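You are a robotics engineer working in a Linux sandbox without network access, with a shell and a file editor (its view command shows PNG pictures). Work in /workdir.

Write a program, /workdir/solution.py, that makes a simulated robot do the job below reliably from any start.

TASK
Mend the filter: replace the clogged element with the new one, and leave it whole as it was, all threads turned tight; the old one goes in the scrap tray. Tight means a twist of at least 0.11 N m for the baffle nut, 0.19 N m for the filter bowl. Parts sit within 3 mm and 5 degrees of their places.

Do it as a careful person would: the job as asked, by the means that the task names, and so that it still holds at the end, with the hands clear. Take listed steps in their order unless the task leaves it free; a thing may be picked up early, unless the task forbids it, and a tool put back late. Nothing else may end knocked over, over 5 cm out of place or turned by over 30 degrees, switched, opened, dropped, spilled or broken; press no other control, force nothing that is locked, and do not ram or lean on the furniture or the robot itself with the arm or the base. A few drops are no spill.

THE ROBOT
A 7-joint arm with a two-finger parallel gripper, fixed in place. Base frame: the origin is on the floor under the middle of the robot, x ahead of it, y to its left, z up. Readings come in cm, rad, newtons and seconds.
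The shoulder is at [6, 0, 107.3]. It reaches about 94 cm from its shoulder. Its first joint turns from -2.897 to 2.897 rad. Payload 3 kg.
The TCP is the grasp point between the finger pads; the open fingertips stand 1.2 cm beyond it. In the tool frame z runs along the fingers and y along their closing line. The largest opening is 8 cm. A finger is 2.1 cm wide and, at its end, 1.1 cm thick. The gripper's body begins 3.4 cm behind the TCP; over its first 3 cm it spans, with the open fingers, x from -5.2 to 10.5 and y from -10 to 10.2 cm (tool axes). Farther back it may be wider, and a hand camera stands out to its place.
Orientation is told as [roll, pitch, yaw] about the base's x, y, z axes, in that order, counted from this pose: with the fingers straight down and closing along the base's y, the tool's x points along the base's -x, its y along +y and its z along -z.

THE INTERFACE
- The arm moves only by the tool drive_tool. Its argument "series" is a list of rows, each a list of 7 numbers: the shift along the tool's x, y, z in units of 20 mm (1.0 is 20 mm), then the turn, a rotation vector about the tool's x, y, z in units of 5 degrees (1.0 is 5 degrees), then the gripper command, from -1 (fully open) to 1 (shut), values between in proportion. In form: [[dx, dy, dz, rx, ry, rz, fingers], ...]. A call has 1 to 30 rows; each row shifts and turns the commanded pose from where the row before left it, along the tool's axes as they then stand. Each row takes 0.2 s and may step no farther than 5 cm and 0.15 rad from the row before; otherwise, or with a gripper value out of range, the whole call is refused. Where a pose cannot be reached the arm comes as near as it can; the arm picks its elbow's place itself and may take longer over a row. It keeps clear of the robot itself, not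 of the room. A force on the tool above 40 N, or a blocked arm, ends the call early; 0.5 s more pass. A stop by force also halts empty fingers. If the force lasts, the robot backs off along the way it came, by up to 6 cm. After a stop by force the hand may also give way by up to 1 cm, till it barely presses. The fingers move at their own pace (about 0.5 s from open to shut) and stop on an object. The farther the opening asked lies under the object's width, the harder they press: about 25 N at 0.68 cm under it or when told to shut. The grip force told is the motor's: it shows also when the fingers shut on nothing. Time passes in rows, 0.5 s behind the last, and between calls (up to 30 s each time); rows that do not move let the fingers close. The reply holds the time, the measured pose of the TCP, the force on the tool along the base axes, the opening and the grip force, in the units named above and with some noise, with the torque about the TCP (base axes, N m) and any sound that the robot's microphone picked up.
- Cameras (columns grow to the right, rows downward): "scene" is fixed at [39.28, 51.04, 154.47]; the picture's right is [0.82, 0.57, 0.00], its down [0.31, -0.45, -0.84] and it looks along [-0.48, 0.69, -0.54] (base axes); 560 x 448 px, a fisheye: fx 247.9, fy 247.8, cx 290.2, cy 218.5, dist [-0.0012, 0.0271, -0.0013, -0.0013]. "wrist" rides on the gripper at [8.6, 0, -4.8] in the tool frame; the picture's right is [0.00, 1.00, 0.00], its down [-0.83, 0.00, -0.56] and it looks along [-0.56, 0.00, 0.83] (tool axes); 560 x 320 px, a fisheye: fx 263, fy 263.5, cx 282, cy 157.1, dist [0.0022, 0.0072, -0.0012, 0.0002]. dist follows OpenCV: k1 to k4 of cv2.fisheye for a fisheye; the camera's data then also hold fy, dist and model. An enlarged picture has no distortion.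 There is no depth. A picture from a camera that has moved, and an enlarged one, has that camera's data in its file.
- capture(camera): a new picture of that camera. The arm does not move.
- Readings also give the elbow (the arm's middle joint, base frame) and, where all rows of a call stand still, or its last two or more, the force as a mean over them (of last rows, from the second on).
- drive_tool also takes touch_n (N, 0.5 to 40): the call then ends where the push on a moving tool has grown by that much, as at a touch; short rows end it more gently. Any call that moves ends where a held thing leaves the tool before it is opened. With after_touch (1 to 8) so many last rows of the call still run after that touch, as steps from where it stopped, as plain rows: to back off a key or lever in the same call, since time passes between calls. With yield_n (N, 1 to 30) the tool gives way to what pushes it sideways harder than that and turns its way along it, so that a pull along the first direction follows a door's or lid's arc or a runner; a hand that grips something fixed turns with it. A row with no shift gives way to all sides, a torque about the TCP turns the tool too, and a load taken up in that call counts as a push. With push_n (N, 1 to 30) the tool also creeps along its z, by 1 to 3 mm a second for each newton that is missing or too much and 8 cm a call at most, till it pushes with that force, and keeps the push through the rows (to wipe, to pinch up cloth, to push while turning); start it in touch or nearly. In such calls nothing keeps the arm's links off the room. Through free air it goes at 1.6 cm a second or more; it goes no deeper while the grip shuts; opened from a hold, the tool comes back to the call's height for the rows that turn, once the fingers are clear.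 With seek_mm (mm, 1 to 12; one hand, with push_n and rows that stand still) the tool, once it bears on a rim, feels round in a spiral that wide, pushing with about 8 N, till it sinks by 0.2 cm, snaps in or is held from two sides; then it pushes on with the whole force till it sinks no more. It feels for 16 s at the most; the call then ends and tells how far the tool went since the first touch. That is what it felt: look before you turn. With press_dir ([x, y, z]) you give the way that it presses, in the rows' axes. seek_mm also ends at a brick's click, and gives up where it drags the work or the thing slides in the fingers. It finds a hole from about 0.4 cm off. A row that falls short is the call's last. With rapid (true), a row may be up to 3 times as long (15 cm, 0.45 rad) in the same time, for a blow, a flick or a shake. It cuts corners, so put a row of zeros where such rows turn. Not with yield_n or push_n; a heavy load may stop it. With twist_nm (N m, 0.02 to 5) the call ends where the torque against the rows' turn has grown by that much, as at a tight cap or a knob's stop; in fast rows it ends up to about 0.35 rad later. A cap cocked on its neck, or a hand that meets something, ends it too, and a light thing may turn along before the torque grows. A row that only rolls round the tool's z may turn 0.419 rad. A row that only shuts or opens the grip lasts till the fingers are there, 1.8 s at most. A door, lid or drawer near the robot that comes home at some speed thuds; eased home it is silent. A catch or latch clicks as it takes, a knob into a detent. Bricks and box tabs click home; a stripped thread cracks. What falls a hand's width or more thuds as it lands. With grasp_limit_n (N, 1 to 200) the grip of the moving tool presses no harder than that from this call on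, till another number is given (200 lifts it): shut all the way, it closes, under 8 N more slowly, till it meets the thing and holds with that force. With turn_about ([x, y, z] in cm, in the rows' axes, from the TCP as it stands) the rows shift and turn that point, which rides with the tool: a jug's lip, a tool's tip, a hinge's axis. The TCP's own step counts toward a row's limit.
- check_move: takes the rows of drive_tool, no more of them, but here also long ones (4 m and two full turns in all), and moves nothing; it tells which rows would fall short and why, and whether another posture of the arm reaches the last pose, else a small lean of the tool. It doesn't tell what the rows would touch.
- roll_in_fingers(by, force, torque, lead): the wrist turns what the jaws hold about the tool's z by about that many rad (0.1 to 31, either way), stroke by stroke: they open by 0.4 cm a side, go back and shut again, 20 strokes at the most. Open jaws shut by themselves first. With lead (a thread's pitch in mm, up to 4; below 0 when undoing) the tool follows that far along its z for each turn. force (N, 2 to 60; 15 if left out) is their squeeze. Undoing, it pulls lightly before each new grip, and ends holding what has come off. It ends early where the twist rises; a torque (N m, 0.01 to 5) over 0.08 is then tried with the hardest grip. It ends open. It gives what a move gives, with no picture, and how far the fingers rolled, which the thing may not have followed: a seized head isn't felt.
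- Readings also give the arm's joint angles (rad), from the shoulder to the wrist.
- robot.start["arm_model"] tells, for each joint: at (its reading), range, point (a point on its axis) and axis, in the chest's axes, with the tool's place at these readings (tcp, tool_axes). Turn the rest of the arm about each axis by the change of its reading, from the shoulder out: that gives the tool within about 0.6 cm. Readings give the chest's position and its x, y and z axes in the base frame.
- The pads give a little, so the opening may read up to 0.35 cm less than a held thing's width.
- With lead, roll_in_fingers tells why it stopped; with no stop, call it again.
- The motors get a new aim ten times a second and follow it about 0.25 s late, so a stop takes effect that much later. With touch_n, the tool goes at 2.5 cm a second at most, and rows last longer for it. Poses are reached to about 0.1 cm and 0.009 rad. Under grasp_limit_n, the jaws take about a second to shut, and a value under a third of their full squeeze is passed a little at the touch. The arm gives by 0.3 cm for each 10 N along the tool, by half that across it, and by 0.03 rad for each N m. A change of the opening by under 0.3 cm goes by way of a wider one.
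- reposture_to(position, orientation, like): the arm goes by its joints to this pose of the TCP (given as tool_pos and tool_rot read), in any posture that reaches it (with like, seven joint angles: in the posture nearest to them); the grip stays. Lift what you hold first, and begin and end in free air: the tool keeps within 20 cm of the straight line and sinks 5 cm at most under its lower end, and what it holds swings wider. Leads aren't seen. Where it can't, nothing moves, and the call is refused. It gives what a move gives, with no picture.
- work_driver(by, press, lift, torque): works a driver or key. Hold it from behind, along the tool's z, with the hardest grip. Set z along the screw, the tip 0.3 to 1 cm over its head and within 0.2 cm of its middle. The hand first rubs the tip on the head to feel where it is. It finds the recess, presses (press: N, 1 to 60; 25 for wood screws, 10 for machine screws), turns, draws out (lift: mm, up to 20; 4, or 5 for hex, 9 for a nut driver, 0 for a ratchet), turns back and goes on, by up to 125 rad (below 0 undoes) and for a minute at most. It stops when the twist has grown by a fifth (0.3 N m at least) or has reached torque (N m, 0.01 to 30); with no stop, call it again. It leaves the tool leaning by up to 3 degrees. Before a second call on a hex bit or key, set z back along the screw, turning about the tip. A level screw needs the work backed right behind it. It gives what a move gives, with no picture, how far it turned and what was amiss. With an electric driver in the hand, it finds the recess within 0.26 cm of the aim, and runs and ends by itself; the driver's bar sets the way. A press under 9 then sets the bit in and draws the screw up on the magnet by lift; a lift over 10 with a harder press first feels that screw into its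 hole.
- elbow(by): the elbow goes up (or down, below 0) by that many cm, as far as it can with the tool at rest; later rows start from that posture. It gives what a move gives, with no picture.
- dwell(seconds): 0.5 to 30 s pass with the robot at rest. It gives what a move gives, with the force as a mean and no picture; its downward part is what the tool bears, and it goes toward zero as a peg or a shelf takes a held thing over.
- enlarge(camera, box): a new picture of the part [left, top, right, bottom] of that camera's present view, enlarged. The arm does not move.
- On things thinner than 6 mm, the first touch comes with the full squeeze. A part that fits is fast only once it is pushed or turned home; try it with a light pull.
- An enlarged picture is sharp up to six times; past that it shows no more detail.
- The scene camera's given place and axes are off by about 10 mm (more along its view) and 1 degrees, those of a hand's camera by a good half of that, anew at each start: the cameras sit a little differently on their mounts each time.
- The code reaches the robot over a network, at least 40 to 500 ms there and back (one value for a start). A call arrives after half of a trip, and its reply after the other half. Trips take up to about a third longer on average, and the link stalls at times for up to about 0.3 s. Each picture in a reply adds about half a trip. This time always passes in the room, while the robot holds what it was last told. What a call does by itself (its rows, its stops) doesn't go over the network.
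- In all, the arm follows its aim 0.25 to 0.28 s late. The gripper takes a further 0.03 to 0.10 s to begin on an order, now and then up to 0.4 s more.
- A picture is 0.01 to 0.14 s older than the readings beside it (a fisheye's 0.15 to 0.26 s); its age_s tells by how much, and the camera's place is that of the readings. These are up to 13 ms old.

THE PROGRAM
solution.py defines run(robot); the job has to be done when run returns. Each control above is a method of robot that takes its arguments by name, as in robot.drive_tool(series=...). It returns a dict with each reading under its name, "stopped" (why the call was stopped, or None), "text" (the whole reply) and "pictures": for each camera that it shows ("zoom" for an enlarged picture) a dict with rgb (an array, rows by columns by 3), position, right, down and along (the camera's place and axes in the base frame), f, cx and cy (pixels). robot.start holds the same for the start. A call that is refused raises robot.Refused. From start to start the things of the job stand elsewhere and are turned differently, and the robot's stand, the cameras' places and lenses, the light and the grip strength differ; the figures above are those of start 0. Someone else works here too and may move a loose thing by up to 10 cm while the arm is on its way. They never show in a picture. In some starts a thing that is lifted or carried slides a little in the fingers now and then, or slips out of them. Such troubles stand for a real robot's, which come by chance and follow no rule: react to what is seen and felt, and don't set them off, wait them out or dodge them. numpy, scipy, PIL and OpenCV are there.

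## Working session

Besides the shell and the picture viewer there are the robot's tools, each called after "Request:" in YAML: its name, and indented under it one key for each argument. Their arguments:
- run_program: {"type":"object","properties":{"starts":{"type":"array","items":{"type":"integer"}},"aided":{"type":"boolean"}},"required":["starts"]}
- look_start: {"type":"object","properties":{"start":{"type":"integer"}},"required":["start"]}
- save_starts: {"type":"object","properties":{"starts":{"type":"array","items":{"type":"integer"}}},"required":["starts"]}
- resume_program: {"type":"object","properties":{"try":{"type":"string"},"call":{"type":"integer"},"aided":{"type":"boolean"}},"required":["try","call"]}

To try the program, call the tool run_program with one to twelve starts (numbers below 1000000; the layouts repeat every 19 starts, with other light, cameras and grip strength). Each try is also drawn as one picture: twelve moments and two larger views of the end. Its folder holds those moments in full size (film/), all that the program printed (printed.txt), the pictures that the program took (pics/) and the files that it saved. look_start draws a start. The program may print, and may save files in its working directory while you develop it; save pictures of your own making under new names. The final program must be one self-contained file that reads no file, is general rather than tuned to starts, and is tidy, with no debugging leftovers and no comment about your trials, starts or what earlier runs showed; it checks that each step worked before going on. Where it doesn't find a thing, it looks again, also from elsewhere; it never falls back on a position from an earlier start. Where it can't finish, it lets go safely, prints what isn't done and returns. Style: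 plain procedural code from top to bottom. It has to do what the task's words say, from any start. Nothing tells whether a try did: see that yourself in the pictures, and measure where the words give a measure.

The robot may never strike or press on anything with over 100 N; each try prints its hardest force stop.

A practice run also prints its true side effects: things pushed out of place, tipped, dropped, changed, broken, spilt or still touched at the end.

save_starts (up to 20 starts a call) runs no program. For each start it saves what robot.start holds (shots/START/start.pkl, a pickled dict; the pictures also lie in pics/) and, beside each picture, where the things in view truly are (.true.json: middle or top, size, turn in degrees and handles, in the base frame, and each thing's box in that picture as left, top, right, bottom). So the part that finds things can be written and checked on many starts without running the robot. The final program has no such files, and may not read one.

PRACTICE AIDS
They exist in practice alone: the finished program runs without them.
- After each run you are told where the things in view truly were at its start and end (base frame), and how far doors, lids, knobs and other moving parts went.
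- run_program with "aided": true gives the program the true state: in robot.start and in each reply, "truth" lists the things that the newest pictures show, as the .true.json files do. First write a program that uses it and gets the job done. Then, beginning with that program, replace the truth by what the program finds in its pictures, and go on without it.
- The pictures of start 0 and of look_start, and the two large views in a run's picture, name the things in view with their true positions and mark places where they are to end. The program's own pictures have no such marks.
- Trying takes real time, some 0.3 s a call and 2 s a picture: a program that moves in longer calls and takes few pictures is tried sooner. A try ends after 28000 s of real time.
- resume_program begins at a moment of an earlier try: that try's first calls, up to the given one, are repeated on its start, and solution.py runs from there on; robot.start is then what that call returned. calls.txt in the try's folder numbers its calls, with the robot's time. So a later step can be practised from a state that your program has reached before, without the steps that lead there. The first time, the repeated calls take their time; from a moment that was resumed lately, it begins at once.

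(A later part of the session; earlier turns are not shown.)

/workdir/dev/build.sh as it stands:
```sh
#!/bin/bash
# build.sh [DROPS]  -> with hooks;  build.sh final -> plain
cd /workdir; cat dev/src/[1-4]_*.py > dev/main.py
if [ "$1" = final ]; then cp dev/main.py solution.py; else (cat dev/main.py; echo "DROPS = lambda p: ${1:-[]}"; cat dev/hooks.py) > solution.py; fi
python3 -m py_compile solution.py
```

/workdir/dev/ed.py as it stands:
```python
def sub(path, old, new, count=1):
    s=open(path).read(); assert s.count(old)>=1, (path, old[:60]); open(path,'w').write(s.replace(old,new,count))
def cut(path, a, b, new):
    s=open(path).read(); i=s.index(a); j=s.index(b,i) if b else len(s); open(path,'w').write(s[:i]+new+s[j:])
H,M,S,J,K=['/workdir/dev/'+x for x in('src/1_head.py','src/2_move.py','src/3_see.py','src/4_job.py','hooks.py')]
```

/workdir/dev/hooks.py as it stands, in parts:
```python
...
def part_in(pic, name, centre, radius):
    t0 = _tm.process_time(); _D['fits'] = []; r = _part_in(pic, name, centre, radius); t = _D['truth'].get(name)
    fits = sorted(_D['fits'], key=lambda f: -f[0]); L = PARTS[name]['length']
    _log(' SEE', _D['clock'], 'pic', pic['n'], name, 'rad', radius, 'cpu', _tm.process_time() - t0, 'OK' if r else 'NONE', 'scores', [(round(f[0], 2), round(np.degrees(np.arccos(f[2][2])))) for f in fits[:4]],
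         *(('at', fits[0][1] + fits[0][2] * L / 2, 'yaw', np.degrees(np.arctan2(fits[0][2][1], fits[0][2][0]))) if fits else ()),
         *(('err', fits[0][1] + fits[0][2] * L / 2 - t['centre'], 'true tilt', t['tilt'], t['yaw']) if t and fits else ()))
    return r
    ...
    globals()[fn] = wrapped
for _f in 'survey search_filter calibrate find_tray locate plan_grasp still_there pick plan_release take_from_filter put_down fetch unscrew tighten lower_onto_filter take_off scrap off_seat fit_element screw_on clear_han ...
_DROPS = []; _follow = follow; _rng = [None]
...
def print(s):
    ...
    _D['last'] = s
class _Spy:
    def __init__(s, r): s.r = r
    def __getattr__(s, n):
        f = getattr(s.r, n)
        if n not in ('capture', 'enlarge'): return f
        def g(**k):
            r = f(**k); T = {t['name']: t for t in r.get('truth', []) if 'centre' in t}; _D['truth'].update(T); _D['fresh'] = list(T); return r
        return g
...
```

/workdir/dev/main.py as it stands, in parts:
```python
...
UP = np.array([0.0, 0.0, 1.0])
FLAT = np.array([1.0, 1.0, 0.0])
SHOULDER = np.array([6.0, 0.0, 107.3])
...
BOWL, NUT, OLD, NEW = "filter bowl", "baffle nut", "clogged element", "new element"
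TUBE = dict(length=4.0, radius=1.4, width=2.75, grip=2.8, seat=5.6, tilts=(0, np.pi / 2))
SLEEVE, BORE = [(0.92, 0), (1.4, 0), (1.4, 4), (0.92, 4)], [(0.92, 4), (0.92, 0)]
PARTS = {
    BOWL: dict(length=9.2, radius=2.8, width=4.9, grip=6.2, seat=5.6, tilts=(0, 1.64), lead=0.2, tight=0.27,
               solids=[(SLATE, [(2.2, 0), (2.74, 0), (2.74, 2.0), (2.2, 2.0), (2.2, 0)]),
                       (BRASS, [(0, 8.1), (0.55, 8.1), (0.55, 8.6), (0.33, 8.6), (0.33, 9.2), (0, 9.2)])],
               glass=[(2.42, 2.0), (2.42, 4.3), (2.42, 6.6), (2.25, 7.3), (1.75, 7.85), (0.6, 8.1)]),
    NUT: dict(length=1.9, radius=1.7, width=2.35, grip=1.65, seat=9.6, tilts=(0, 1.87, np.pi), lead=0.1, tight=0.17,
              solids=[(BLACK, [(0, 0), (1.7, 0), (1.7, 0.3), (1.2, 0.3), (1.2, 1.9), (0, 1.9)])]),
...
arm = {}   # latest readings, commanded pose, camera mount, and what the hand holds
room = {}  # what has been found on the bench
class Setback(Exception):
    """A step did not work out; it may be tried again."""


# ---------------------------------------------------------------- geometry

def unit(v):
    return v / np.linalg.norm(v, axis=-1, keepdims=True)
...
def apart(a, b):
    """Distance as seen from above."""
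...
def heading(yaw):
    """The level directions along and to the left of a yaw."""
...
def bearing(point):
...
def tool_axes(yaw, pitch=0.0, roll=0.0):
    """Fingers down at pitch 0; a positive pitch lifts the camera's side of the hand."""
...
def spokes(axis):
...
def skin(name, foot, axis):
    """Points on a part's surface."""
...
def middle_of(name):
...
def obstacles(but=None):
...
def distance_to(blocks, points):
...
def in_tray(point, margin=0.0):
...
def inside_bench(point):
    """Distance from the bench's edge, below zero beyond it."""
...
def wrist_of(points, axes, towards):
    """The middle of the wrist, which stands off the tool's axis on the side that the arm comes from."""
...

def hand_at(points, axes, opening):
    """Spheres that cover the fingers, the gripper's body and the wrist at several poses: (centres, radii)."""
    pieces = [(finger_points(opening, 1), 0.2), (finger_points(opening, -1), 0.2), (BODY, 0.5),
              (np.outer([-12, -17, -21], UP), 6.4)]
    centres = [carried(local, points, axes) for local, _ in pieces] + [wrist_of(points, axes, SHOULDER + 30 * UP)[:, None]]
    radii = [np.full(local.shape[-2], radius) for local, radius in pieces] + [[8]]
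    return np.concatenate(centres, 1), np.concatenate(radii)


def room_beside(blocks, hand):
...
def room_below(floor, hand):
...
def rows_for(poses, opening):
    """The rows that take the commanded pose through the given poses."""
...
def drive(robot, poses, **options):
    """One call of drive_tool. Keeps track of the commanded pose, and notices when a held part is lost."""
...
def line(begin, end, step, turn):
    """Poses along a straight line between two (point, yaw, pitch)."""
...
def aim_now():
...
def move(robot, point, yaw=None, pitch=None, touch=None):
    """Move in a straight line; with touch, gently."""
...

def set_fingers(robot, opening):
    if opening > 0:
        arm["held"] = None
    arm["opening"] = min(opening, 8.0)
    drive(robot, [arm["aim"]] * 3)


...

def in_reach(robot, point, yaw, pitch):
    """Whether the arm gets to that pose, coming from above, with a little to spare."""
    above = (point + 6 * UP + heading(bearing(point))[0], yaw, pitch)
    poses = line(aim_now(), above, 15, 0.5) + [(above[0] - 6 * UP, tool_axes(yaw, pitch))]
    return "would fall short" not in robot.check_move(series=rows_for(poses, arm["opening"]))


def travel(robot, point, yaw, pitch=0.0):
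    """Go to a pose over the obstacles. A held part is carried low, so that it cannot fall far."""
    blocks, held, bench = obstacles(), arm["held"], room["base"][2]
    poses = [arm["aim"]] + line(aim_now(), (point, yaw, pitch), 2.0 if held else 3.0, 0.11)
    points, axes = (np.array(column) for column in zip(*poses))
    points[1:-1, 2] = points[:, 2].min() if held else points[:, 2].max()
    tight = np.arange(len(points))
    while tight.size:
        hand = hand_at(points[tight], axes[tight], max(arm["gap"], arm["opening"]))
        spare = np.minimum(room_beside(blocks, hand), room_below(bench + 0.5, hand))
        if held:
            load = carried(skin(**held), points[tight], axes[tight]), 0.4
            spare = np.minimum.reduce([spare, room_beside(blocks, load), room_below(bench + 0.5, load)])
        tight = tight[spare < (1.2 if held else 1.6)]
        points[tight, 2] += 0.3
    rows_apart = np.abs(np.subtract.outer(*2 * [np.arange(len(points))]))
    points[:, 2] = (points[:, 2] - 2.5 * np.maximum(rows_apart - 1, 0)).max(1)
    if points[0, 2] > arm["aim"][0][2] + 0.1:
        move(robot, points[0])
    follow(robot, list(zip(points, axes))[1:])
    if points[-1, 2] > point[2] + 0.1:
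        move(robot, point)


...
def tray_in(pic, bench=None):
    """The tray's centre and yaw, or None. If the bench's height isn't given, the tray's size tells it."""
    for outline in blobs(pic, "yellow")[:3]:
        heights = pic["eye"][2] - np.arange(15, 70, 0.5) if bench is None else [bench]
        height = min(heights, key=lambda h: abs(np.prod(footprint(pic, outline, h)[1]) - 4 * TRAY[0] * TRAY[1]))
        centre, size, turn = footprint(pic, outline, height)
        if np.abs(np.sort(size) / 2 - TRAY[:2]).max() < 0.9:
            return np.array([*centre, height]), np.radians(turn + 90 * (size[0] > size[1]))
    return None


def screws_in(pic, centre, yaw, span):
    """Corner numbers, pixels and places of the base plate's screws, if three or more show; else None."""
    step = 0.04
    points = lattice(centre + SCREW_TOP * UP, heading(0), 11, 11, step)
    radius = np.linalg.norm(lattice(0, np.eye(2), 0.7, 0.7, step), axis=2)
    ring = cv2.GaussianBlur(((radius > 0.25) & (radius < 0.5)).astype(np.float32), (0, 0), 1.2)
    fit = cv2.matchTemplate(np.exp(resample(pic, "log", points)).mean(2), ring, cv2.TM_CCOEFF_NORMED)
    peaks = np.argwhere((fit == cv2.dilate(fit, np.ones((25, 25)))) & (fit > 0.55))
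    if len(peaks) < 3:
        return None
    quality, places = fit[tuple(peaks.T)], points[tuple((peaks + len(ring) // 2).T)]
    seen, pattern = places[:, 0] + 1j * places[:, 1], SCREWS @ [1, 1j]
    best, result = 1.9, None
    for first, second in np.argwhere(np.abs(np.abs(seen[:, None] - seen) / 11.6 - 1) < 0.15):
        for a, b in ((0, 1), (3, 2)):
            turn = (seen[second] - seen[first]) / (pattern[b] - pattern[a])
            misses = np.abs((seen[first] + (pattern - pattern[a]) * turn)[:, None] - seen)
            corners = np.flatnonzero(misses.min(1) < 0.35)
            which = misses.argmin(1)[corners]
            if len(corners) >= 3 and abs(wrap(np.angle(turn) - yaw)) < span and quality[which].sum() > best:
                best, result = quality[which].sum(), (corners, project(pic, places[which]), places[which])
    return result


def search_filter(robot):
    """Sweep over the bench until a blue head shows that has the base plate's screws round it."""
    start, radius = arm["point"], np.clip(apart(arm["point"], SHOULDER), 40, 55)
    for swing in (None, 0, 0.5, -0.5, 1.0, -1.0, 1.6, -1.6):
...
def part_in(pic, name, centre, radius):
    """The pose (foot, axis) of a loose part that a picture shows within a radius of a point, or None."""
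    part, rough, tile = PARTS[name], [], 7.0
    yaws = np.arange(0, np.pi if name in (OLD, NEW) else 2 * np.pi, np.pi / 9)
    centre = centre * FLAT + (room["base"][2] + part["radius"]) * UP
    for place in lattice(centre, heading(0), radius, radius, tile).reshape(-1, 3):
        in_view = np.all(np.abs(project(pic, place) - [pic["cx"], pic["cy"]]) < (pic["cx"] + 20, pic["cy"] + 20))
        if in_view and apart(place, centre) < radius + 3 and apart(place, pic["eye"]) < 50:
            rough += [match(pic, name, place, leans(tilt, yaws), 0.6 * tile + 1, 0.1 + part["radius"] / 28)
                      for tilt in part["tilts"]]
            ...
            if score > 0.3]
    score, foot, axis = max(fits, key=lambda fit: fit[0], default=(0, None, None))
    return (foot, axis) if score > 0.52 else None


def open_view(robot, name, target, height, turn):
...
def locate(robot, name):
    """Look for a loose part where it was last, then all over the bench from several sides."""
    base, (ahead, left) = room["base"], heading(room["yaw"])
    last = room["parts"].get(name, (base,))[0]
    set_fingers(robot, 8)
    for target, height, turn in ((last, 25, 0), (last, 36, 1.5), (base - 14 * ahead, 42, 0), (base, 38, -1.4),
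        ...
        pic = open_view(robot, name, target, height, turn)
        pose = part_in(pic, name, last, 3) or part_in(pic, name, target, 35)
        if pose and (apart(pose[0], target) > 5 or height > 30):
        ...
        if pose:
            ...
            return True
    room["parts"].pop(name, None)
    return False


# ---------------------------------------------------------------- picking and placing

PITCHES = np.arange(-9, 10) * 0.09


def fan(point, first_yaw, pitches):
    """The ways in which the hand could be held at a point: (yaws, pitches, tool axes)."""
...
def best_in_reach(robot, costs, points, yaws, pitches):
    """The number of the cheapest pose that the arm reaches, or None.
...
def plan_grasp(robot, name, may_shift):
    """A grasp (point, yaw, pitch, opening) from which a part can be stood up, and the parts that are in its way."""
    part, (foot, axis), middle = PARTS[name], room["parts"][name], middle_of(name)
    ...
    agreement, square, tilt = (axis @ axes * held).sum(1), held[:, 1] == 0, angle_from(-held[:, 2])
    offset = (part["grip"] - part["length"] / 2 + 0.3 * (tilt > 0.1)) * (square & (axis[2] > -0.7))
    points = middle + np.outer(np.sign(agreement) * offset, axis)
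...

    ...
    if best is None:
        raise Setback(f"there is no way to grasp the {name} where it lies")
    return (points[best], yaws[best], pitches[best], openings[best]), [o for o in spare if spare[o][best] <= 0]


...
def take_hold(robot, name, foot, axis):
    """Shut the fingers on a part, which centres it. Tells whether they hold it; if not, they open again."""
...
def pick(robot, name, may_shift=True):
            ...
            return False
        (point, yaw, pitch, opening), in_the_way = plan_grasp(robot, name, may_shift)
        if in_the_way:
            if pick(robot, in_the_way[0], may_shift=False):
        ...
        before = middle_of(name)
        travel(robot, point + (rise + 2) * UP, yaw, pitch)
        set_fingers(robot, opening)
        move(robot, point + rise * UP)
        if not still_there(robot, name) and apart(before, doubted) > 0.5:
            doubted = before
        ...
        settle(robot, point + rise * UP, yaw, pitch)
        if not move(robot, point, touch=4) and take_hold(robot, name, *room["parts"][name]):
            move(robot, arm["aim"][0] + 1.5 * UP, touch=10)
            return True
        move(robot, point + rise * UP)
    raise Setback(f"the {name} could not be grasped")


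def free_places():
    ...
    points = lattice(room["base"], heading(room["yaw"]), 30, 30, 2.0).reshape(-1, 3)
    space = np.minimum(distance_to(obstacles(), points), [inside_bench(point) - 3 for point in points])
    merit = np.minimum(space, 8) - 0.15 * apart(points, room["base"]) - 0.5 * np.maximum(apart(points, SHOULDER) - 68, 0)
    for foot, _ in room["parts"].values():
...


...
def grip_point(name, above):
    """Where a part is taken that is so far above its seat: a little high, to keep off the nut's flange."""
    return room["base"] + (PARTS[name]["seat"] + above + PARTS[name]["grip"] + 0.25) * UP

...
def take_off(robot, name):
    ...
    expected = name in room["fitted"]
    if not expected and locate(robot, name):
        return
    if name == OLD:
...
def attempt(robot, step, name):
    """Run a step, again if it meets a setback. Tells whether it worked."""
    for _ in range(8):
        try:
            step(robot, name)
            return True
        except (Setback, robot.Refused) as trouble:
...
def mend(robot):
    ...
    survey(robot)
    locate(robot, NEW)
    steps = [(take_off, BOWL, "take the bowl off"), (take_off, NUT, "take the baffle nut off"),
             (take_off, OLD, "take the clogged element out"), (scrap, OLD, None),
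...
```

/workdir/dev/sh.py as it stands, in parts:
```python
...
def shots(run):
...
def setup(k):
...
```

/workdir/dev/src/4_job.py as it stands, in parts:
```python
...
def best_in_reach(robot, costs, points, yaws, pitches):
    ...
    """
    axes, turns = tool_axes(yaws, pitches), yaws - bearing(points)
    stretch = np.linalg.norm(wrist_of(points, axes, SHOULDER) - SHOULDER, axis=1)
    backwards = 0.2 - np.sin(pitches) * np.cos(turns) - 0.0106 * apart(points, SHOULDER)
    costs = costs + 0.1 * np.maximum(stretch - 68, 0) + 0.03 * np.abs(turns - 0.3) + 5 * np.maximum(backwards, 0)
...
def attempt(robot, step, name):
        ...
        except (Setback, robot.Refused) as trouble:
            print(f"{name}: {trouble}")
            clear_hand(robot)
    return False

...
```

View /workdir/pics/r.png

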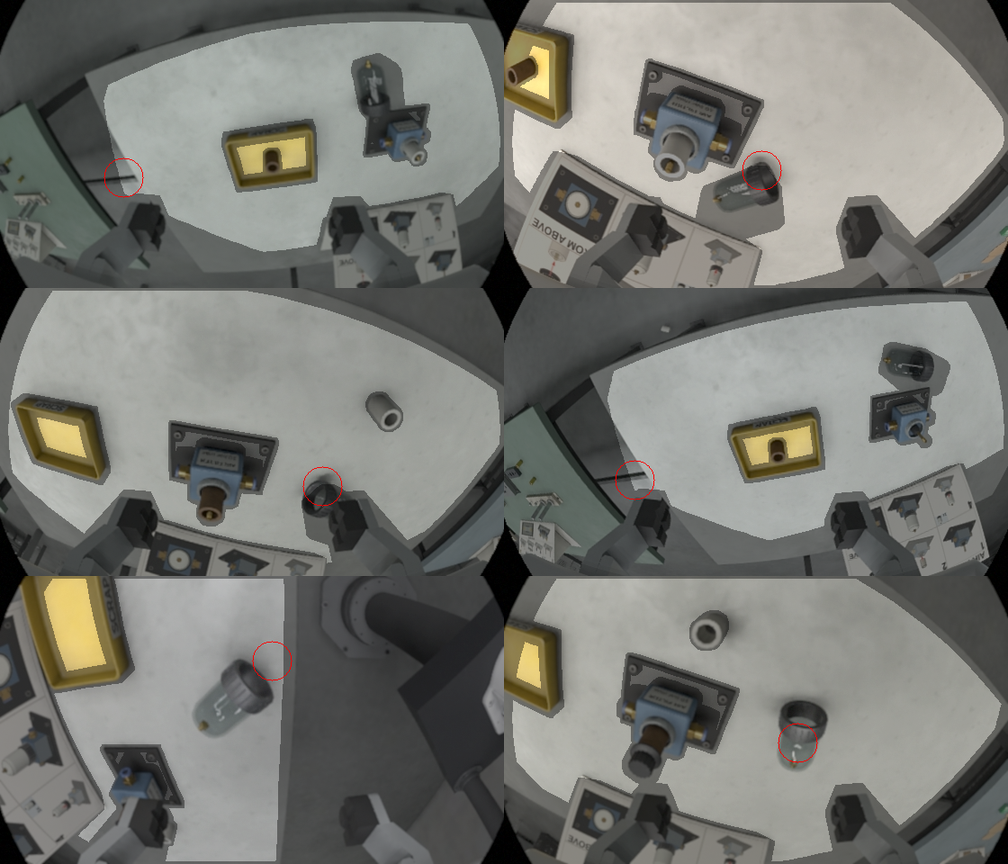

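```bash
cd /workdir/dev && cp -r src src_022 && cat > /tmp/e.py <<'EOF'
from ed import *
# grips
sub(H,'width=4.9, grip=6.2,','width=4.9, grip=6.4,'); sub(H,'grip=1.65','grip=1.9'); sub(H,'grip=2.8','grip=3.05')
sub(J,'''    """Where a part is taken that is so far above its seat: a little high, to keep off the nut's flange."""
    return room["base"] + (PARTS[name]["seat"] + above + PARTS[name]["grip"] + 0.25) * UP''','''    """Where the fingers take a part that is on the filter, so far above its seat."""
    return room["base"] + (PARTS[name]["seat"] + above + PARTS[name]["grip"]) * UP''')
sub(J,'''(part["grip"] - part["length"] / 2 + 0.3 * (tilt > 0.1)) *''','''(part["grip"] - part["length"] / 2) *''')
# guarded descent
sub(M,'''    if points[-1, 2] > point[2] + 0.1:
        move(robot, point)
''','''    safe = max(point[2], bench + 12)
    if points[-1, 2] > safe + 0.1:
        move(robot, point * FLAT + safe * UP)
    if min(points[-1, 2], safe) > point[2] + 0.1 and move(robot, point, touch=6):
        raise Setback("the hand met something on its way down")
''')
# seeing
sub(S,'''    """The pose (foot, axis) of a loose part that a picture shows within a radius of a point, or None."""''','''    """The best fit (score, foot, axis) of a loose part to a picture, within a radius of a point."""''')
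sub(S,'''    score, foot, axis = max(fits, key=lambda fit: fit[0], default=(0, None, None))
    return (foot, axis) if score > 0.52 else None
''','''    return max(fits, key=lambda fit: fit[0], default=(0.0, centre, UP))
''')
sub(S,'''if in_view and apart(place, centre) < radius + 3 and''','''if in_view and apart(place, centre) < radius + 4 and''')
cut(S,'''        pose = part_in(pic, name, last, 3) or''','''    room["parts"].pop(name, None)''','''        score, foot, axis = part_in(pic, name, last, near)
        if score < 0.62:
            score, foot, axis = part_in(pic, name, target, 35)
        if score > 0.42 and (apart(foot, target) > 5 or height > 30):
            score, foot, axis = part_in(open_view(robot, name, foot, 24, turn), name, foot, near)
        if score > 0.52:
            room["parts"][name] = foot, axis
            return True
''')
sub(S,'''    last = room["parts"].get(name, (base,))[0]
''','''    last, near = room["parts"].get(name, (base,))[0], 0.75 * PARTS[name]["length"]
''')
sub(S,'''    room["parts"].pop(name, None)
    return False
''','''    room["parts"].pop(name, None)
    return False


def look_round(robot, first):
    """Bring the places of all parts up to date that are neither on the filter nor in the tray."""
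    for name in sorted(PARTS, key=lambda name: name != first):
        if name not in room["fitted"] and not (name in room["parts"] and in_tray(middle_of(name))):
            locate(robot, name)
''')
# picking
sub(J,'''    """A grasp (point, yaw, pitch, opening) from which a part can be stood up, and the parts that are in its way."""''','''    """A grasp from which a part can be stood up, or None: point, yaw, pitch, opening and the parts in its way."""''')
sub(J,'''        raise Setback(f"there is no way to grasp the {name} where it lies")
    return (points[best], yaws[best], pitches[best], openings[best]), [o for o in spare if spare[o][best] <= 0]''','''        return None
    return points[best], yaws[best], pitches[best], openings[best], [o for o in spare if spare[o][best] <= 0]


def open_space(points, but=None):
    """How far points on the bench are from the obstacles and from a strip along the bench's edge."""
    return np.minimum(distance_to(obstacles(but), points), [inside_bench(point) - 3 for point in points])


def drag_clear(robot, name):
    """Press the shut fingertips on a part that cannot be grasped where it lies, and draw it into the open."""
    (foot, axis), below = room["parts"][name], middle_of(name) * FLAT + room["base"] * UP
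    way = max(6 * spokes(UP), key=lambda way: np.minimum(open_space(np.linspace(below, below + way, 5), name), 6).sum()
              - 2 * max(apart(below + way, SHOULDER) - 70, 0))
    yaws, pitches, axes = fan(below, bearing(below), PITCHES)
    tips = 1.2 * axes[..., 2] - 1.05 * np.sign(pitches)[:, None] * axes[..., 0]
    points = below * FLAT + skin(name, foot, axis)[:, 2].max() * UP - tips
    hands = [hand_at(points + share * way, axes, 0.0) for share in (0, 0.5, 1)]
    spare = np.min([(room_beside(obstacles(but=name), hand), room_below(below[2], hand)) for hand in hands], (0, 1))
    costs = np.where(spare > 0.3, pitches ** 2 + 0.4 * np.maximum(1.5 - spare, 0) ** 2, np.inf)
    best = best_in_reach(robot, costs, points, yaws, pitches)
    if best is None:
        raise Setback(f"the {name} is out of the hand's reach")
    set_fingers(robot, 0)
    travel(robot, points[best] + 1.5 * UP, yaws[best], pitches[best])
    if move(robot, points[best] - UP, touch=2):
        poses = [(arm["aim"][0] + min(share, 1) * way, arm["aim"][1]) for share in np.arange(1, 21) / 17]
        drive(robot, poses, push_n=3, press_dir=(-UP @ arm["axes"]).tolist())
        room["parts"][name] = foot + way, axis
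    move(robot, arm["aim"][0] + 2 * UP, touch=10)''')
cut(J,'''        (point, yaw, pitch, opening), in_the_way = plan_grasp''','''        if in_the_way:''','''        grasp = plan_grasp(robot, name, may_shift)
        if grasp is None:
            drag_clear(robot, name)
            continue
        point, yaw, pitch, opening, in_the_way = grasp
''')
sub(J,'''        travel(robot, point + (rise + 2) * UP, yaw, pitch)
        set_fingers(robot, opening)
        move(robot, point + rise * UP)
''','''        set_fingers(robot, opening)
        travel(robot, point + rise * UP, yaw, pitch)
''')
sub(J,'''        if not move(robot, point, touch=4) and take_hold(robot, name, *room["parts"][name]):
            move(robot, arm["aim"][0] + 1.5 * UP, touch=10)
            return True
        move(robot, point + rise * UP)
''','''        if move(robot, point, touch=4) or not take_hold(robot, name, *room["parts"][name]):
            move(robot, point + rise * UP)
            break
        move(robot, arm["aim"][0] + 1.5 * UP, touch=10)
        return True
''')
sub(J,'''    space = np.minimum(distance_to(obstacles(), points), [inside_bench(point) - 3 for point in points])
''','''    space = open_space(points)
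''')
sub(J,'''    if not expected and locate(robot, name):
        return''','''    if name in room["parts"]:
        return''')
sub(J,'''        try:
            step(robot, name)''','''        try:
            look_round(robot, name)
            step(robot, name)''')
sub(J,'''    locate(robot, NEW)
''','')
sub(J,'''    """Run a step, again if it meets a setback. Tells whether it worked."""''','''    """Look round and run a step, again if it meets a setback. Tells whether it worked."""''')
sub(K,"'OK' if r else 'NONE'","'OK' if r[0] > .52 else 'NONE'")
sub(K,"screw_on clear_hand'","screw_on clear_hand drag_clear'")
EOF
PYTHONPATH=. python3 /tmp/e.py && cd .. && bash dev/build.sh && python3 -m pyflakes dev/main.py; sed -n '/^def pick/,/^def free_places/p;/^def take_off/,/^def off_seat/p' dev/main.py
```

```text
def pick(robot, name, may_shift=True):
    """Find a loose part and take it, looking again from just above it. Tells whether it was found."""
    doubted = room["base"]
    for _ in range(8):
        if not locate(robot, name):
            return False
        grasp = plan_grasp(robot, name, may_shift)
        if grasp is None:
            drag_clear(robot, name)
            continue
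        point, yaw, pitch, opening, in_the_way = grasp
        if in_the_way:
            if pick(robot, in_the_way[0], may_shift=False):
                put_down(robot, free_places())
            continue
        rise = skin(name, *room["parts"][name])[:, 2].max() + 3.2 - point[2] - 8 * min(pitch, 0)
        before = middle_of(name)
        set_fingers(robot, opening)
        travel(robot, point + rise * UP, yaw, pitch)
        if not still_there(robot, name) and apart(before, doubted) > 0.5:
            doubted = before
            continue
        point = point + (middle_of(name) - before) * FLAT
        settle(robot, point + rise * UP, yaw, pitch)
        if move(robot, point, touch=4) or not take_hold(robot, name, *room["parts"][name]):
            move(robot, point + rise * UP)
            break
        move(robot, arm["aim"][0] + 1.5 * UP, touch=10)
        return True
    raise Setback(f"the {name} could not be grasped")


def free_places():
def take_off(robot, name):
    """Take a part off the filter and set it down: the old element in the tray, the others on the bench."""
    expected = name in room["fitted"]
    if name in room["parts"]:
        return
    if name == OLD:
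        find_tray(robot)
    if take_from_filter(robot, name):
        put_down(robot, [room["tray"][0]] if name == OLD else free_places())
    elif expected:
        raise Setback(f"the {name} is not on the filter")


def scrap(robot, name):
    """See that the old element is in the tray, and bring it there if it is not."""
    for _ in range(4):
        find_tray(robot)
        if not locate(robot, name):
            raise Setback(f"the {name} was not found")
        if in_tray(middle_of(name), 1.3):
            return
        if pick(robot, name):
            put_down(robot, [room["tray"][0]])
    raise Setback(f"the {name} does not stay in the tray")
def off_seat(robot, name):
python3.13: No module named pyflakes
```

```bash
cd /workdir/dev && cat > /tmp/e.py <<'EOF'
from ed import *
sub(J,'''    if name in room["parts"]:
        return''','''    if not expected and name in room["parts"]:
        return''')
sub(S,'''            score, foot, axis = part_in(pic, name, target, 35)
''','''            score, foot, axis = max((score, foot, axis), part_in(pic, name, target, 35), key=lambda fit: fit[0])
''')
sub(H,'''    """A step did not work out; it may be tried again."""
''','''    """A step did not work out; it may be tried again."""


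class Impasse(Setback):
    """A part is nowhere to be seen or cannot be reached; more tries are of little use."""
''')
sub(J,'''raise Setback(f"the {name} is out of the hand's reach")''','''raise Impasse(f"the {name} is out of the hand's reach")''')
sub(J,'''raise Setback(f"the {name} was not found")''','''raise Impasse(f"the {name} was not found")''',2)
sub(J,'''    for _ in range(8):
        try:
            look_round''','''    tries = 9
    while tries > 0:
        try:
            look_round''')
sub(J,'''            print(f"{name}: {trouble}")
''','''            print(f"{name}: {trouble}")
            tries -= 5 if isinstance(trouble, Impasse) else 1
''')
sub(K,"class _Spy:","""_plan_grasp = plan_grasp
def plan_grasp(robot, name, may_shift):
    if (name, 'drag') in _DROPS and (name, 'lower_onto_filter') not in _DROPS[:_DROPS.index((name, 'drag'))]: _DROPS.remove((name, 'drag')); return None
    return _plan_grasp(robot, name, may_shift)
class _Spy:""")
EOF
PYTHONPATH=. python3 /tmp/e.py && cd .. && bash dev/build.sh "[(n,'put_down') for n in (BOWL,NUT,OLD)]+[(NEW,'lower_onto_filter')]+[(n,'drag') for n in (OLD,NEW,NUT,BOWL)]" && cat > dev/t12.py <<'EOF'
from sh import *
class Stop(Exception): pass
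class R:
    def check_move(s,**k): return {}
def sf(*a): pass
def tr(robot,p,y,pi): print('   go',p,'turn %.2f pitch %.2f'%(y-m.bearing(p),pi),'way',sys._getframe(1).f_locals['way']@m.heading(m.room['yaw']).T); raise Stop
m.set_fingers=sf; m.travel=tr
for run,n,name in (('022_start59',35,m.NUT),('022_start62',87,m.OLD),('022_start62',87,m.NUT),('022_start66',31,m.NEW)):
    setup(shots(run)[n]); m.arm.update(aim=(m.room['base']+30*m.UP,m.tool_axes(1.2)),opening=8,held=None)
    g=m.plan_grasp(R(),name,True); print(run,name,g and (g[0],g[1]-m.bearing(g[0]),g[2:]))
    try: m.drag_clear(R(),name)
    except Stop: pass
    except m.Setback as e: print(e)
EOF
python3 dev/t12.py
```

```text
022_start59 baffle nut (array([34.23, 81.27, 75.89]), np.float64(3.141592653589793), (np.float64(0.63), np.float64(5.122147009181186), []))
   go [34.37 81.67 78.89] turn 0.00 pitch -0.45 way [-5.5  -2.39]
022_start62 clogged element None
   go [52.82 61.79 79.71] turn 1.04 pitch -0.27 way [-2.21 -5.58]
022_start62 baffle nut (array([50.59, 58.61, 75.89]), np.float64(1.3089969389957474), (np.float64(0.0), np.float64(5.09016452452252), ['clogged element']))
   go [49.78 58.71 78.76] turn -1.06 pitch 0.18 way [-4.7  -3.73]
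022_start66 new element (array([44.04, 79.69, 75.9 ]), np.float64(3.3590688700478197), (np.float64(0.8099999999999999), np.float64(4.578775464356088), []))
   go [44.4  80.97 79.81] turn 3.14 pitch 0.54 way [-5.52 -2.34]
```

```bash
cd /workdir && cp solution.py /tmp/sol_hooks.py && (cat dev/main.py; cat <<'EOF'

def mend(robot):
    room.update(base=np.array([55.9,55.9,74.]))
    b=1.24
    move(robot, SHOULDER*FLAT+70*heading(b)[0]+105*UP, b, 0)
    for turn,sg in ((0,-1),(np.pi,1),(-np.pi,1)):
      for pitch in (0.36,0.54,0.72,0.81):
        out=[]
        for R in (80,83,85,87,89):
            p=SHOULDER*FLAT+R*heading(b)[0]+76*UP
            out.append('ok' if in_reach(robot,p,b+turn,sg*pitch) else '--')
        print(round(turn,1),pitch,*out)
    p=SHOULDER*FLAT+86*heading(b)[0]+76*UP
    above = (p + 6 * UP + heading(b)[0], b+np.pi, 0.63)
    poses = line(aim_now(), above, 15, 0.5) + [(above[0] - 6 * UP, tool_axes(b+np.pi, 0.63))]
    r=robot.check_move(series=rows_for(poses, arm["opening"])); print(r['text'][:700])
    return []
EOF
) > solution.py
```

```text
(no output)
```

Request:
run_program:
  starts: [59]
  aided: true

```text
start 59: the program ran to its end; ended at 24 s after 62 calls; force stops 0; side effects: none; picture: runs/023_start59/film.png
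truly, at the start (base frame, cm): new element middle [43.3, 54.8, 76.0], turned 174.0 degrees; baffle nut middle [55.9, 55.9, 84.5], turned -45.0 degrees; filter bowl middle [55.9, 55.9, 84.2], turned -45.0 degrees; clogged element middle [55.9, 55.9, 81.6], turned -45.0 degrees; scrap tray top [75.7, 37.5, 74.5], turned -45.0 degrees
truly, at the end (base frame, cm): new element middle [43.3, 54.8, 76.0], turned 174.0 degrees; baffle nut middle [55.9, 55.9, 84.5], turned -45.0 degrees; filter bowl middle [55.9, 55.9, 84.2], turned -45.0 degrees; clogged element middle [55.9, 55.9, 81.6], turned -45.0 degrees; scrap tray top [75.7, 37.5, 74.5], turned -45.0 degrees
0 0.36 ok ok ok -- --
0 0.54 ok ok ok ok --
0 0.72 ok ok ok ok --
0 0.81 ok ok ok ok --
3.1 0.36 ok ok ok -- --
3.1 0.54 ok ok ok ok --
3.1 0.72 ok ok ok ok --
3.1 0.81 ok ok ok ok --
-3.1 0.36 -- -- -- -- --
-3.1 0.54 -- -- -- -- --
-3.1 0.72 -- -- -- -- --
-3.1 0.81 ok -- -- -- --
every row is in reach
The filter is mended.
```

```bash
cd /workdir/dev && cat > /tmp/e.py <<'EOF'
from ed import *
sub(H,'''def hand_at(''','''def stretch_at(points, axes):
    """How far the wrist has to be from the shoulder at several poses."""
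    return np.linalg.norm(wrist_of(points, axes, SHOULDER) - SHOULDER, axis=1)


def hand_at(''')
sub(J,'''    axes, turns = tool_axes(yaws, pitches), yaws - bearing(points)
    stretch = np.linalg.norm(wrist_of(points, axes, SHOULDER) - SHOULDER, axis=1)
''','''    stretch, turns = stretch_at(points, tool_axes(yaws, pitches)), yaws - bearing(points)
''')
cut(M,'def in_reach','def travel','''def route(end, step, turn):
    """Points and axes from here to a (point, yaw, pitch), drawn in where the way would overstretch the arm."""
    points, axes = (np.array(column) for column in zip(arm["aim"], *line(aim_now(), end, step, turn)))
    stretch = stretch_at(points, axes)
    allowed = np.maximum(np.interp(np.arange(len(points)), [0, 4, len(points) - 5, len(points) - 1], [stretch[0], 0, 0, stretch[-1]]), 68)
    excess = np.maximum(stretch - allowed, 0)
    return points - 1.1 * excess[:, None] * unit((points - SHOULDER) * FLAT), axes


def in_reach(robot, point, yaw, pitch):
    """Whether the arm gets to that pose, coming from above, with a little to spare."""
    points, axes = route((point + 6 * UP + 0.6 * heading(bearing(point))[0], yaw, pitch), 15, 0.5)
    poses = [*zip(points[1:], axes[1:]), (points[-1] - 6 * UP, axes[-1])]
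    return "would fall short" not in robot.check_move(series=rows_for(poses, arm["opening"]))


''')
sub(M,'''    allowed = np.maximum(np.interp(np.arange(len(points)), [0, 4, len(points) - 5, len(points) - 1], [stretch[0], 0, 0, stretch[-1]]), 68)
    excess = np.maximum(stretch - allowed, 0)
''','''    excess = np.maximum(stretch - np.maximum(np.linspace(stretch[0], stretch[-1], len(points)), 68), 0)
''')
sub(M,'''    poses = [arm["aim"]] + line(aim_now(), (point, yaw, pitch), 2.0 if held else 3.0, 0.11)
    points, axes = (np.array(column) for column in zip(*poses))
''','''    points, axes = route((point, yaw, pitch), 2.0 if held else 3.0, 0.11)
''')
EOF
PYTHONPATH=. python3 /tmp/e.py && cd .. && bash dev/build.sh "[(n,'put_down') for n in (BOWL,NUT,OLD)]+[(NEW,'lower_onto_filter')]+[(n,'drag') for n in (OLD,NEW,NUT,BOWL)]" && python3 dev/t12.py
```

```text
022_start59 baffle nut (array([34.23, 81.27, 75.89]), np.float64(3.141592653589793), (np.float64(0.63), np.float64(5.122147009181186), []))
   go [34.37 81.67 78.89] turn 0.00 pitch -0.45 way [-5.5  -2.39]
022_start62 clogged element None
   go [52.82 61.79 79.71] turn 1.04 pitch -0.27 way [-2.21 -5.58]
022_start62 baffle nut (array([50.59, 58.61, 75.89]), np.float64(1.3089969389957474), (np.float64(0.0), np.float64(5.09016452452252), ['clogged element']))
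   go [49.78 58.71 78.76] turn -1.06 pitch 0.18 way [-4.7  -3.73]
022_start66 new element (array([44.04, 79.69, 75.9 ]), np.float64(3.3590688700478197), (np.float64(0.8099999999999999), np.float64(4.578775464356088), []))
   go [44.4  80.97 79.81] turn 3.14 pitch 0.54 way [-5.52 -2.34]
```

Request:
run_program:
  starts: [57,59,60,61,62,63,66,67,68,69,70,71]
  aided: true

```text
start 57: the program ran to its end; ended at 3455 s after 1304 calls; force stops 0; side effects: none; picture: runs/024_start57/film.png
truly, at the start (base frame, cm): new element middle [27.7, 70.8, 76.0], turned 81.0 degrees; baffle nut middle [38.2, 59.4, 84.5], turned -45.0 degrees; filter bowl middle [38.2, 59.4, 84.2], turned -45.0 degrees; clogged element middle [38.2, 59.4, 81.6], turned -45.0 degrees; scrap tray top [58.0, 41.0, 74.5], turned -45.0 degrees
truly, at the end (base frame, cm): new element middle [38.2, 59.4, 81.6], turned 158.0 degrees; baffle nut middle [38.2, 59.4, 84.5], turned -65.0 degrees; filter bowl middle [20.6, 3.2, 9.2], turned 113.0 degrees; clogged element middle [58.3, 41.2, 76.5], turned 77.0 degrees; scrap tray top [58.1, 40.9, 74.5], turned -44.0 degrees; scrap tray middle [58.1, 40.9, 75.5], turned -44.0 degrees; leaflet middle [61.7, 66.1, 87.3], turned -51.0 degrees
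new element: the new element slipped out of the fingers
filter bowl: the filter bowl was not found
Not done: screw the bowl tight

start 59: the program ran to its end; ended at 1414 s after 795 calls; force stops 0; side effects: none; picture: runs/024_start59/film.png
truly, at the start (base frame, cm): new element middle [43.3, 54.8, 76.0], turned 174.0 degrees; baffle nut middle [55.9, 55.9, 84.5], turned -45.0 degrees; filter bowl middle [55.9, 55.9, 84.2], turned -45.0 degrees; clogged element middle [55.9, 55.9, 81.6], turned -45.0 degrees; scrap tray top [75.7, 37.5, 74.5], turned -45.0 degrees
truly, at the end (base frame, cm): new element middle [55.9, 55.9, 81.6], turned 101.0 degrees; baffle nut middle [55.9, 55.9, 84.5], turned -156.0 degrees; filter bowl middle [55.9, 55.9, 84.2], turned -109.0 degrees; clogged element middle [76.2, 39.8, 75.9], turned 134.0 degrees; scrap tray top [78.2, 36.1, 74.5], turned -45.0 degrees; scrap tray middle [78.2, 36.1, 75.5], turned -45.0 degrees; leaflet middle [70.0, 75.2, 87.3], turned -33.0 degrees
clogged element: the clogged element is out of the hand's reach
The filter is mended.

start 60: the program ran to its end; ended at 1208 s after 750 calls; force stops 0; side effects: none; picture: runs/024_start60/film.png
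truly, at the start (base frame, cm): new element middle [30.9, 56.3, 76.0], turned -117.0 degrees; baffle nut middle [45.2, 52.3, 84.5], turned -45.0 degrees; filter bowl middle [45.2, 52.3, 84.2], turned -45.0 degrees; clogged element middle [45.2, 52.3, 81.6], turned -45.0 degrees; scrap tray top [65.0, 34.0, 74.5], turned -45.0 degrees
truly, at the end (base frame, cm): new element middle [45.2, 52.3, 81.6], turned -180.0 degrees; baffle nut middle [45.2, 52.3, 84.5], turned -170.0 degrees; filter bowl middle [45.2, 52.3, 84.2], turned 163.0 degrees; clogged element middle [65.0, 34.1, 76.5], turned -41.0 degrees; scrap tray top [65.0, 34.0, 74.5], turned -45.0 degrees; scrap tray middle [65.0, 34.0, 75.5], turned -45.0 degrees
The filter is mended.

start 61: the program ran to its end; ended at 2017 s after 1044 calls; force stops 0; side effects: air baffle on the floor; picture: runs/024_start61/film.png
truly, at the start (base frame, cm): new element middle [26.1, 59.8, 76.0], turned 136.0 degrees; baffle nut middle [48.8, 55.9, 84.5], turned -45.0 degrees; filter bowl middle [48.8, 55.9, 84.2], turned -45.0 degrees; clogged element middle [48.8, 55.9, 81.6], turned -45.0 degrees; scrap tray top [68.6, 37.5, 74.5], turned -45.0 degrees
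truly, at the end (base frame, cm): 
baffle nut: the baffle nut was not found
Not done: screw the baffle nut tight; screw the bowl tight

start 62: the program ran to its end; ended at 1176 s after 729 calls; force stops 0; side effects: none; picture: runs/024_start62/film.png
truly, at the start (base frame, cm): new element middle [35.7, 59.8, 76.0], turned -95.0 degrees; baffle nut middle [45.3, 66.5, 84.5], turned -45.0 degrees; filter bowl middle [45.3, 66.5, 84.2], turned -45.0 degrees; clogged element middle [45.3, 66.5, 81.6], turned -45.0 degrees; scrap tray top [65.1, 48.1, 74.5], turned -45.0 degrees
truly, at the end (base frame, cm): new element middle [45.3, 66.4, 81.6], turned -93.0 degrees; baffle nut middle [45.3, 66.5, 84.5], turned -49.0 degrees; filter bowl middle [45.3, 66.5, 84.2], turned 177.0 degrees; clogged element middle [64.0, 51.1, 75.9], turned 71.0 degrees; scrap tray top [65.1, 48.1, 74.5], turned -45.0 degrees; scrap tray middle [65.1, 48.1, 75.5], turned -45.0 degrees
clogged element: the clogged element is out of the hand's reach
The filter is mended.

start 63: the program ran to its end; ended at 1521 s after 723 calls; force stops 0; side effects: none; picture: runs/024_start63/film.png
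truly, at the start (base frame, cm): new element middle [42.9, 70.0, 76.0], turned -25.0 degrees; baffle nut middle [52.3, 52.3, 84.5], turned -45.0 degrees; filter bowl middle [52.3, 52.3, 84.2], turned -45.0 degrees; clogged element middle [52.3, 52.3, 81.6], turned -45.0 degrees; scrap tray top [72.1, 34.0, 74.5], turned -45.0 degrees
truly, at the end (base frame, cm): new element middle [52.3, 52.4, 81.6], turned -28.0 degrees; baffle nut middle [52.3, 52.3, 84.5], turned -173.0 degrees; filter bowl middle [52.3, 52.3, 84.2], turned 138.0 degrees; clogged element middle [72.2, 33.9, 76.5], turned 0.0 degrees; scrap tray top [72.1, 34.0, 74.5], turned -45.0 degrees; scrap tray middle [72.1, 34.0, 75.5], turned -45.0 degrees; leaflet middle [87.0, 72.3, 87.3], turned -50.0 degrees
The filter is mended.

start 66: the program ran to its end; ended at 1386 s after 841 calls; force stops 0; side effects: none; picture: runs/024_start66/film.png
truly, at the start (base frame, cm): new element middle [32.8, 68.5, 76.0], turned 131.0 degrees; baffle nut middle [41.7, 55.9, 84.5], turned -45.0 degrees; filter bowl middle [41.7, 55.9, 84.2], turned -45.0 degrees; clogged element middle [41.7, 55.9, 81.6], turned -45.0 degrees; scrap tray top [61.5, 37.5, 74.5], turned -45.0 degrees
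truly, at the end (base frame, cm): new element middle [41.7, 55.9, 81.6], turned 89.0 degrees; baffle nut middle [41.7, 55.9, 84.5], turned -161.0 degrees; filter bowl middle [41.7, 55.9, 84.2], turned 142.0 degrees; clogged element middle [64.6, 38.7, 75.9], turned -65.0 degrees; scrap tray top [61.5, 37.5, 74.5], turned -45.0 degrees; scrap tray middle [61.5, 37.5, 75.5], turned -45.0 degrees
new element: the new element caught on the filter
The filter is mended.

start 67: the program ran to its end; ended at 3178 s after 1159 calls; force stops 0; side effects: air bowl on the floor; picture: runs/024_start67/film.png
truly, at the start (base frame, cm): new element middle [19.7, 61.8, 76.0], turned 95.0 degrees; baffle nut middle [41.7, 62.9, 84.5], turned -45.0 degrees; filter bowl middle [41.7, 62.9, 84.2], turned -45.0 degrees; clogged element middle [41.7, 62.9, 81.6], turned -45.0 degrees; scrap tray top [61.5, 44.5, 74.5], turned -45.0 degrees
truly, at the end (base frame, cm): new element middle [41.8, 62.9, 81.6], turned -113.0 degrees; baffle nut middle [41.7, 62.9, 84.5], turned -151.0 degrees; filter bowl middle [-41.3, 34.6, 2.6], turned 91.0 degrees; clogged element middle [61.5, 44.4, 76.5], turned -44.0 degrees; scrap tray top [61.5, 44.5, 74.5], turned -45.0 degrees; scrap tray middle [61.5, 44.5, 75.5], turned -45.0 degrees; leaflet middle [68.4, 74.2, 87.3], turned -37.0 degrees
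filter bowl: the filter bowl was not found
Not done: screw the bowl tight

start 68: the program ran to its end; ended at 1105 s after 639 calls; force stops 0; side effects: none; picture: runs/024_start68/film.png
truly, at the start (base frame, cm): new element middle [35.8, 47.8, 76.0], turned 178.0 degrees; baffle nut middle [45.3, 52.3, 84.5], turned -45.0 degrees; filter bowl middle [45.3, 52.3, 84.2], turned -45.0 degrees; clogged element middle [45.3, 52.3, 81.6], turned -45.0 degrees; scrap tray top [65.1, 33.9, 74.5], turned -45.0 degrees
truly, at the end (base frame, cm): new element middle [16.8, 16.0, 6.0], turned -24.0 degrees; baffle nut middle [35.9, 58.7, 74.9], turned 92.0 degrees; filter bowl middle [51.2, 23.9, 76.6], turned -174.0 degrees; clogged element middle [64.8, 33.6, 75.9], turned 45.0 degrees; scrap tray top [65.1, 33.9, 74.5], turned -45.0 degrees; scrap tray middle [65.1, 33.9, 75.5], turned -45.0 degrees
new element: the new element was not found
Not done: put the new element in; screw the baffle nut tight; screw the bowl tight

start 69: the program ran to its end; ended at 2676 s after 1327 calls; force stops 0; side effects: air element old on the floor; air element old was dropped, not set down; picture: runs/024_start69/film.png
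truly, at the start (base frame, cm): new element middle [55.7, 61.2, 76.0], turned 10.0 degrees; baffle nut middle [48.8, 48.8, 84.5], turned -45.0 degrees; filter bowl middle [48.8, 48.8, 84.2], turned -45.0 degrees; clogged element middle [48.8, 48.8, 81.6], turned -45.0 degrees; scrap tray top [68.6, 30.4, 74.5], turned -45.0 degrees
truly, at the end (base frame, cm): new element middle [48.7, 48.8, 81.6], turned 73.0 degrees; baffle nut middle [48.8, 48.8, 84.5], turned 8.0 degrees; filter bowl middle [48.8, 48.8, 84.2], turned 170.0 degrees; clogged element middle [39.4, -6.2, 1.4], turned 142.0 degrees; scrap tray top [68.6, 30.4, 74.5], turned -45.0 degrees; scrap tray middle [68.6, 30.4, 75.5], turned -45.0 degrees
clogged element: the clogged element was not found
baffle nut: the baffle nut slipped out of the fingers
clogged element: the clogged element was not found
Not done: put the clogged element in the scrap tray

start 70: the program ran to its end; ended at 1084 s after 677 calls; force stops 0; side effects: none; picture: runs/024_start70/film.png
truly, at the start (base frame, cm): new element middle [40.8, 58.9, 76.0], turned 87.0 degrees; baffle nut middle [41.7, 48.8, 84.5], turned -45.0 degrees; filter bowl middle [41.7, 48.8, 84.2], turned -45.0 degrees; clogged element middle [41.7, 48.8, 81.6], turned -45.0 degrees; scrap tray top [61.5, 30.4, 74.5], turned -45.0 degrees
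truly, at the end (base frame, cm): new element middle [41.7, 48.8, 81.6], turned -67.0 degrees; baffle nut middle [41.7, 48.8, 84.5], turned 166.0 degrees; filter bowl middle [41.7, 48.8, 84.2], turned 11.0 degrees; clogged element middle [59.1, 32.7, 76.5], turned -56.0 degrees; scrap tray top [61.5, 30.4, 74.5], turned -45.0 degrees; scrap tray middle [61.5, 30.4, 75.5], turned -45.0 degrees
filter bowl: the filter bowl slipped out of the fingers
The filter is mended.

start 71: the program ran to its end; ended at 1634 s after 844 calls; force stops 1, the hardest at 40 N; side effects: none; picture: runs/024_start71/film.png
truly, at the start (base frame, cm): new element middle [30.1, 68.9, 76.0], turned -9.0 degrees; baffle nut middle [45.3, 52.3, 84.5], turned -45.0 degrees; filter bowl middle [45.3, 52.3, 84.2], turned -45.0 degrees; clogged element middle [45.3, 52.3, 81.6], turned -45.0 degrees; scrap tray top [65.1, 33.9, 74.5], turned -45.0 degrees
truly, at the end (base frame, cm): new element middle [45.2, 52.3, 81.6], turned -164.0 degrees; baffle nut middle [45.3, 52.3, 84.5], turned -112.0 degrees; filter bowl middle [45.3, 52.3, 84.2], turned 171.0 degrees; clogged element middle [67.1, 35.5, 75.9], turned -52.0 degrees; scrap tray top [65.1, 34.0, 74.5], turned -45.0 degrees; scrap tray middle [65.1, 34.0, 75.5], turned -45.0 degrees; leaflet middle [70.7, 60.8, 87.3], turned -36.0 degrees
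baffle nut: the baffle nut slipped out of the fingers
The filter is mended.
```

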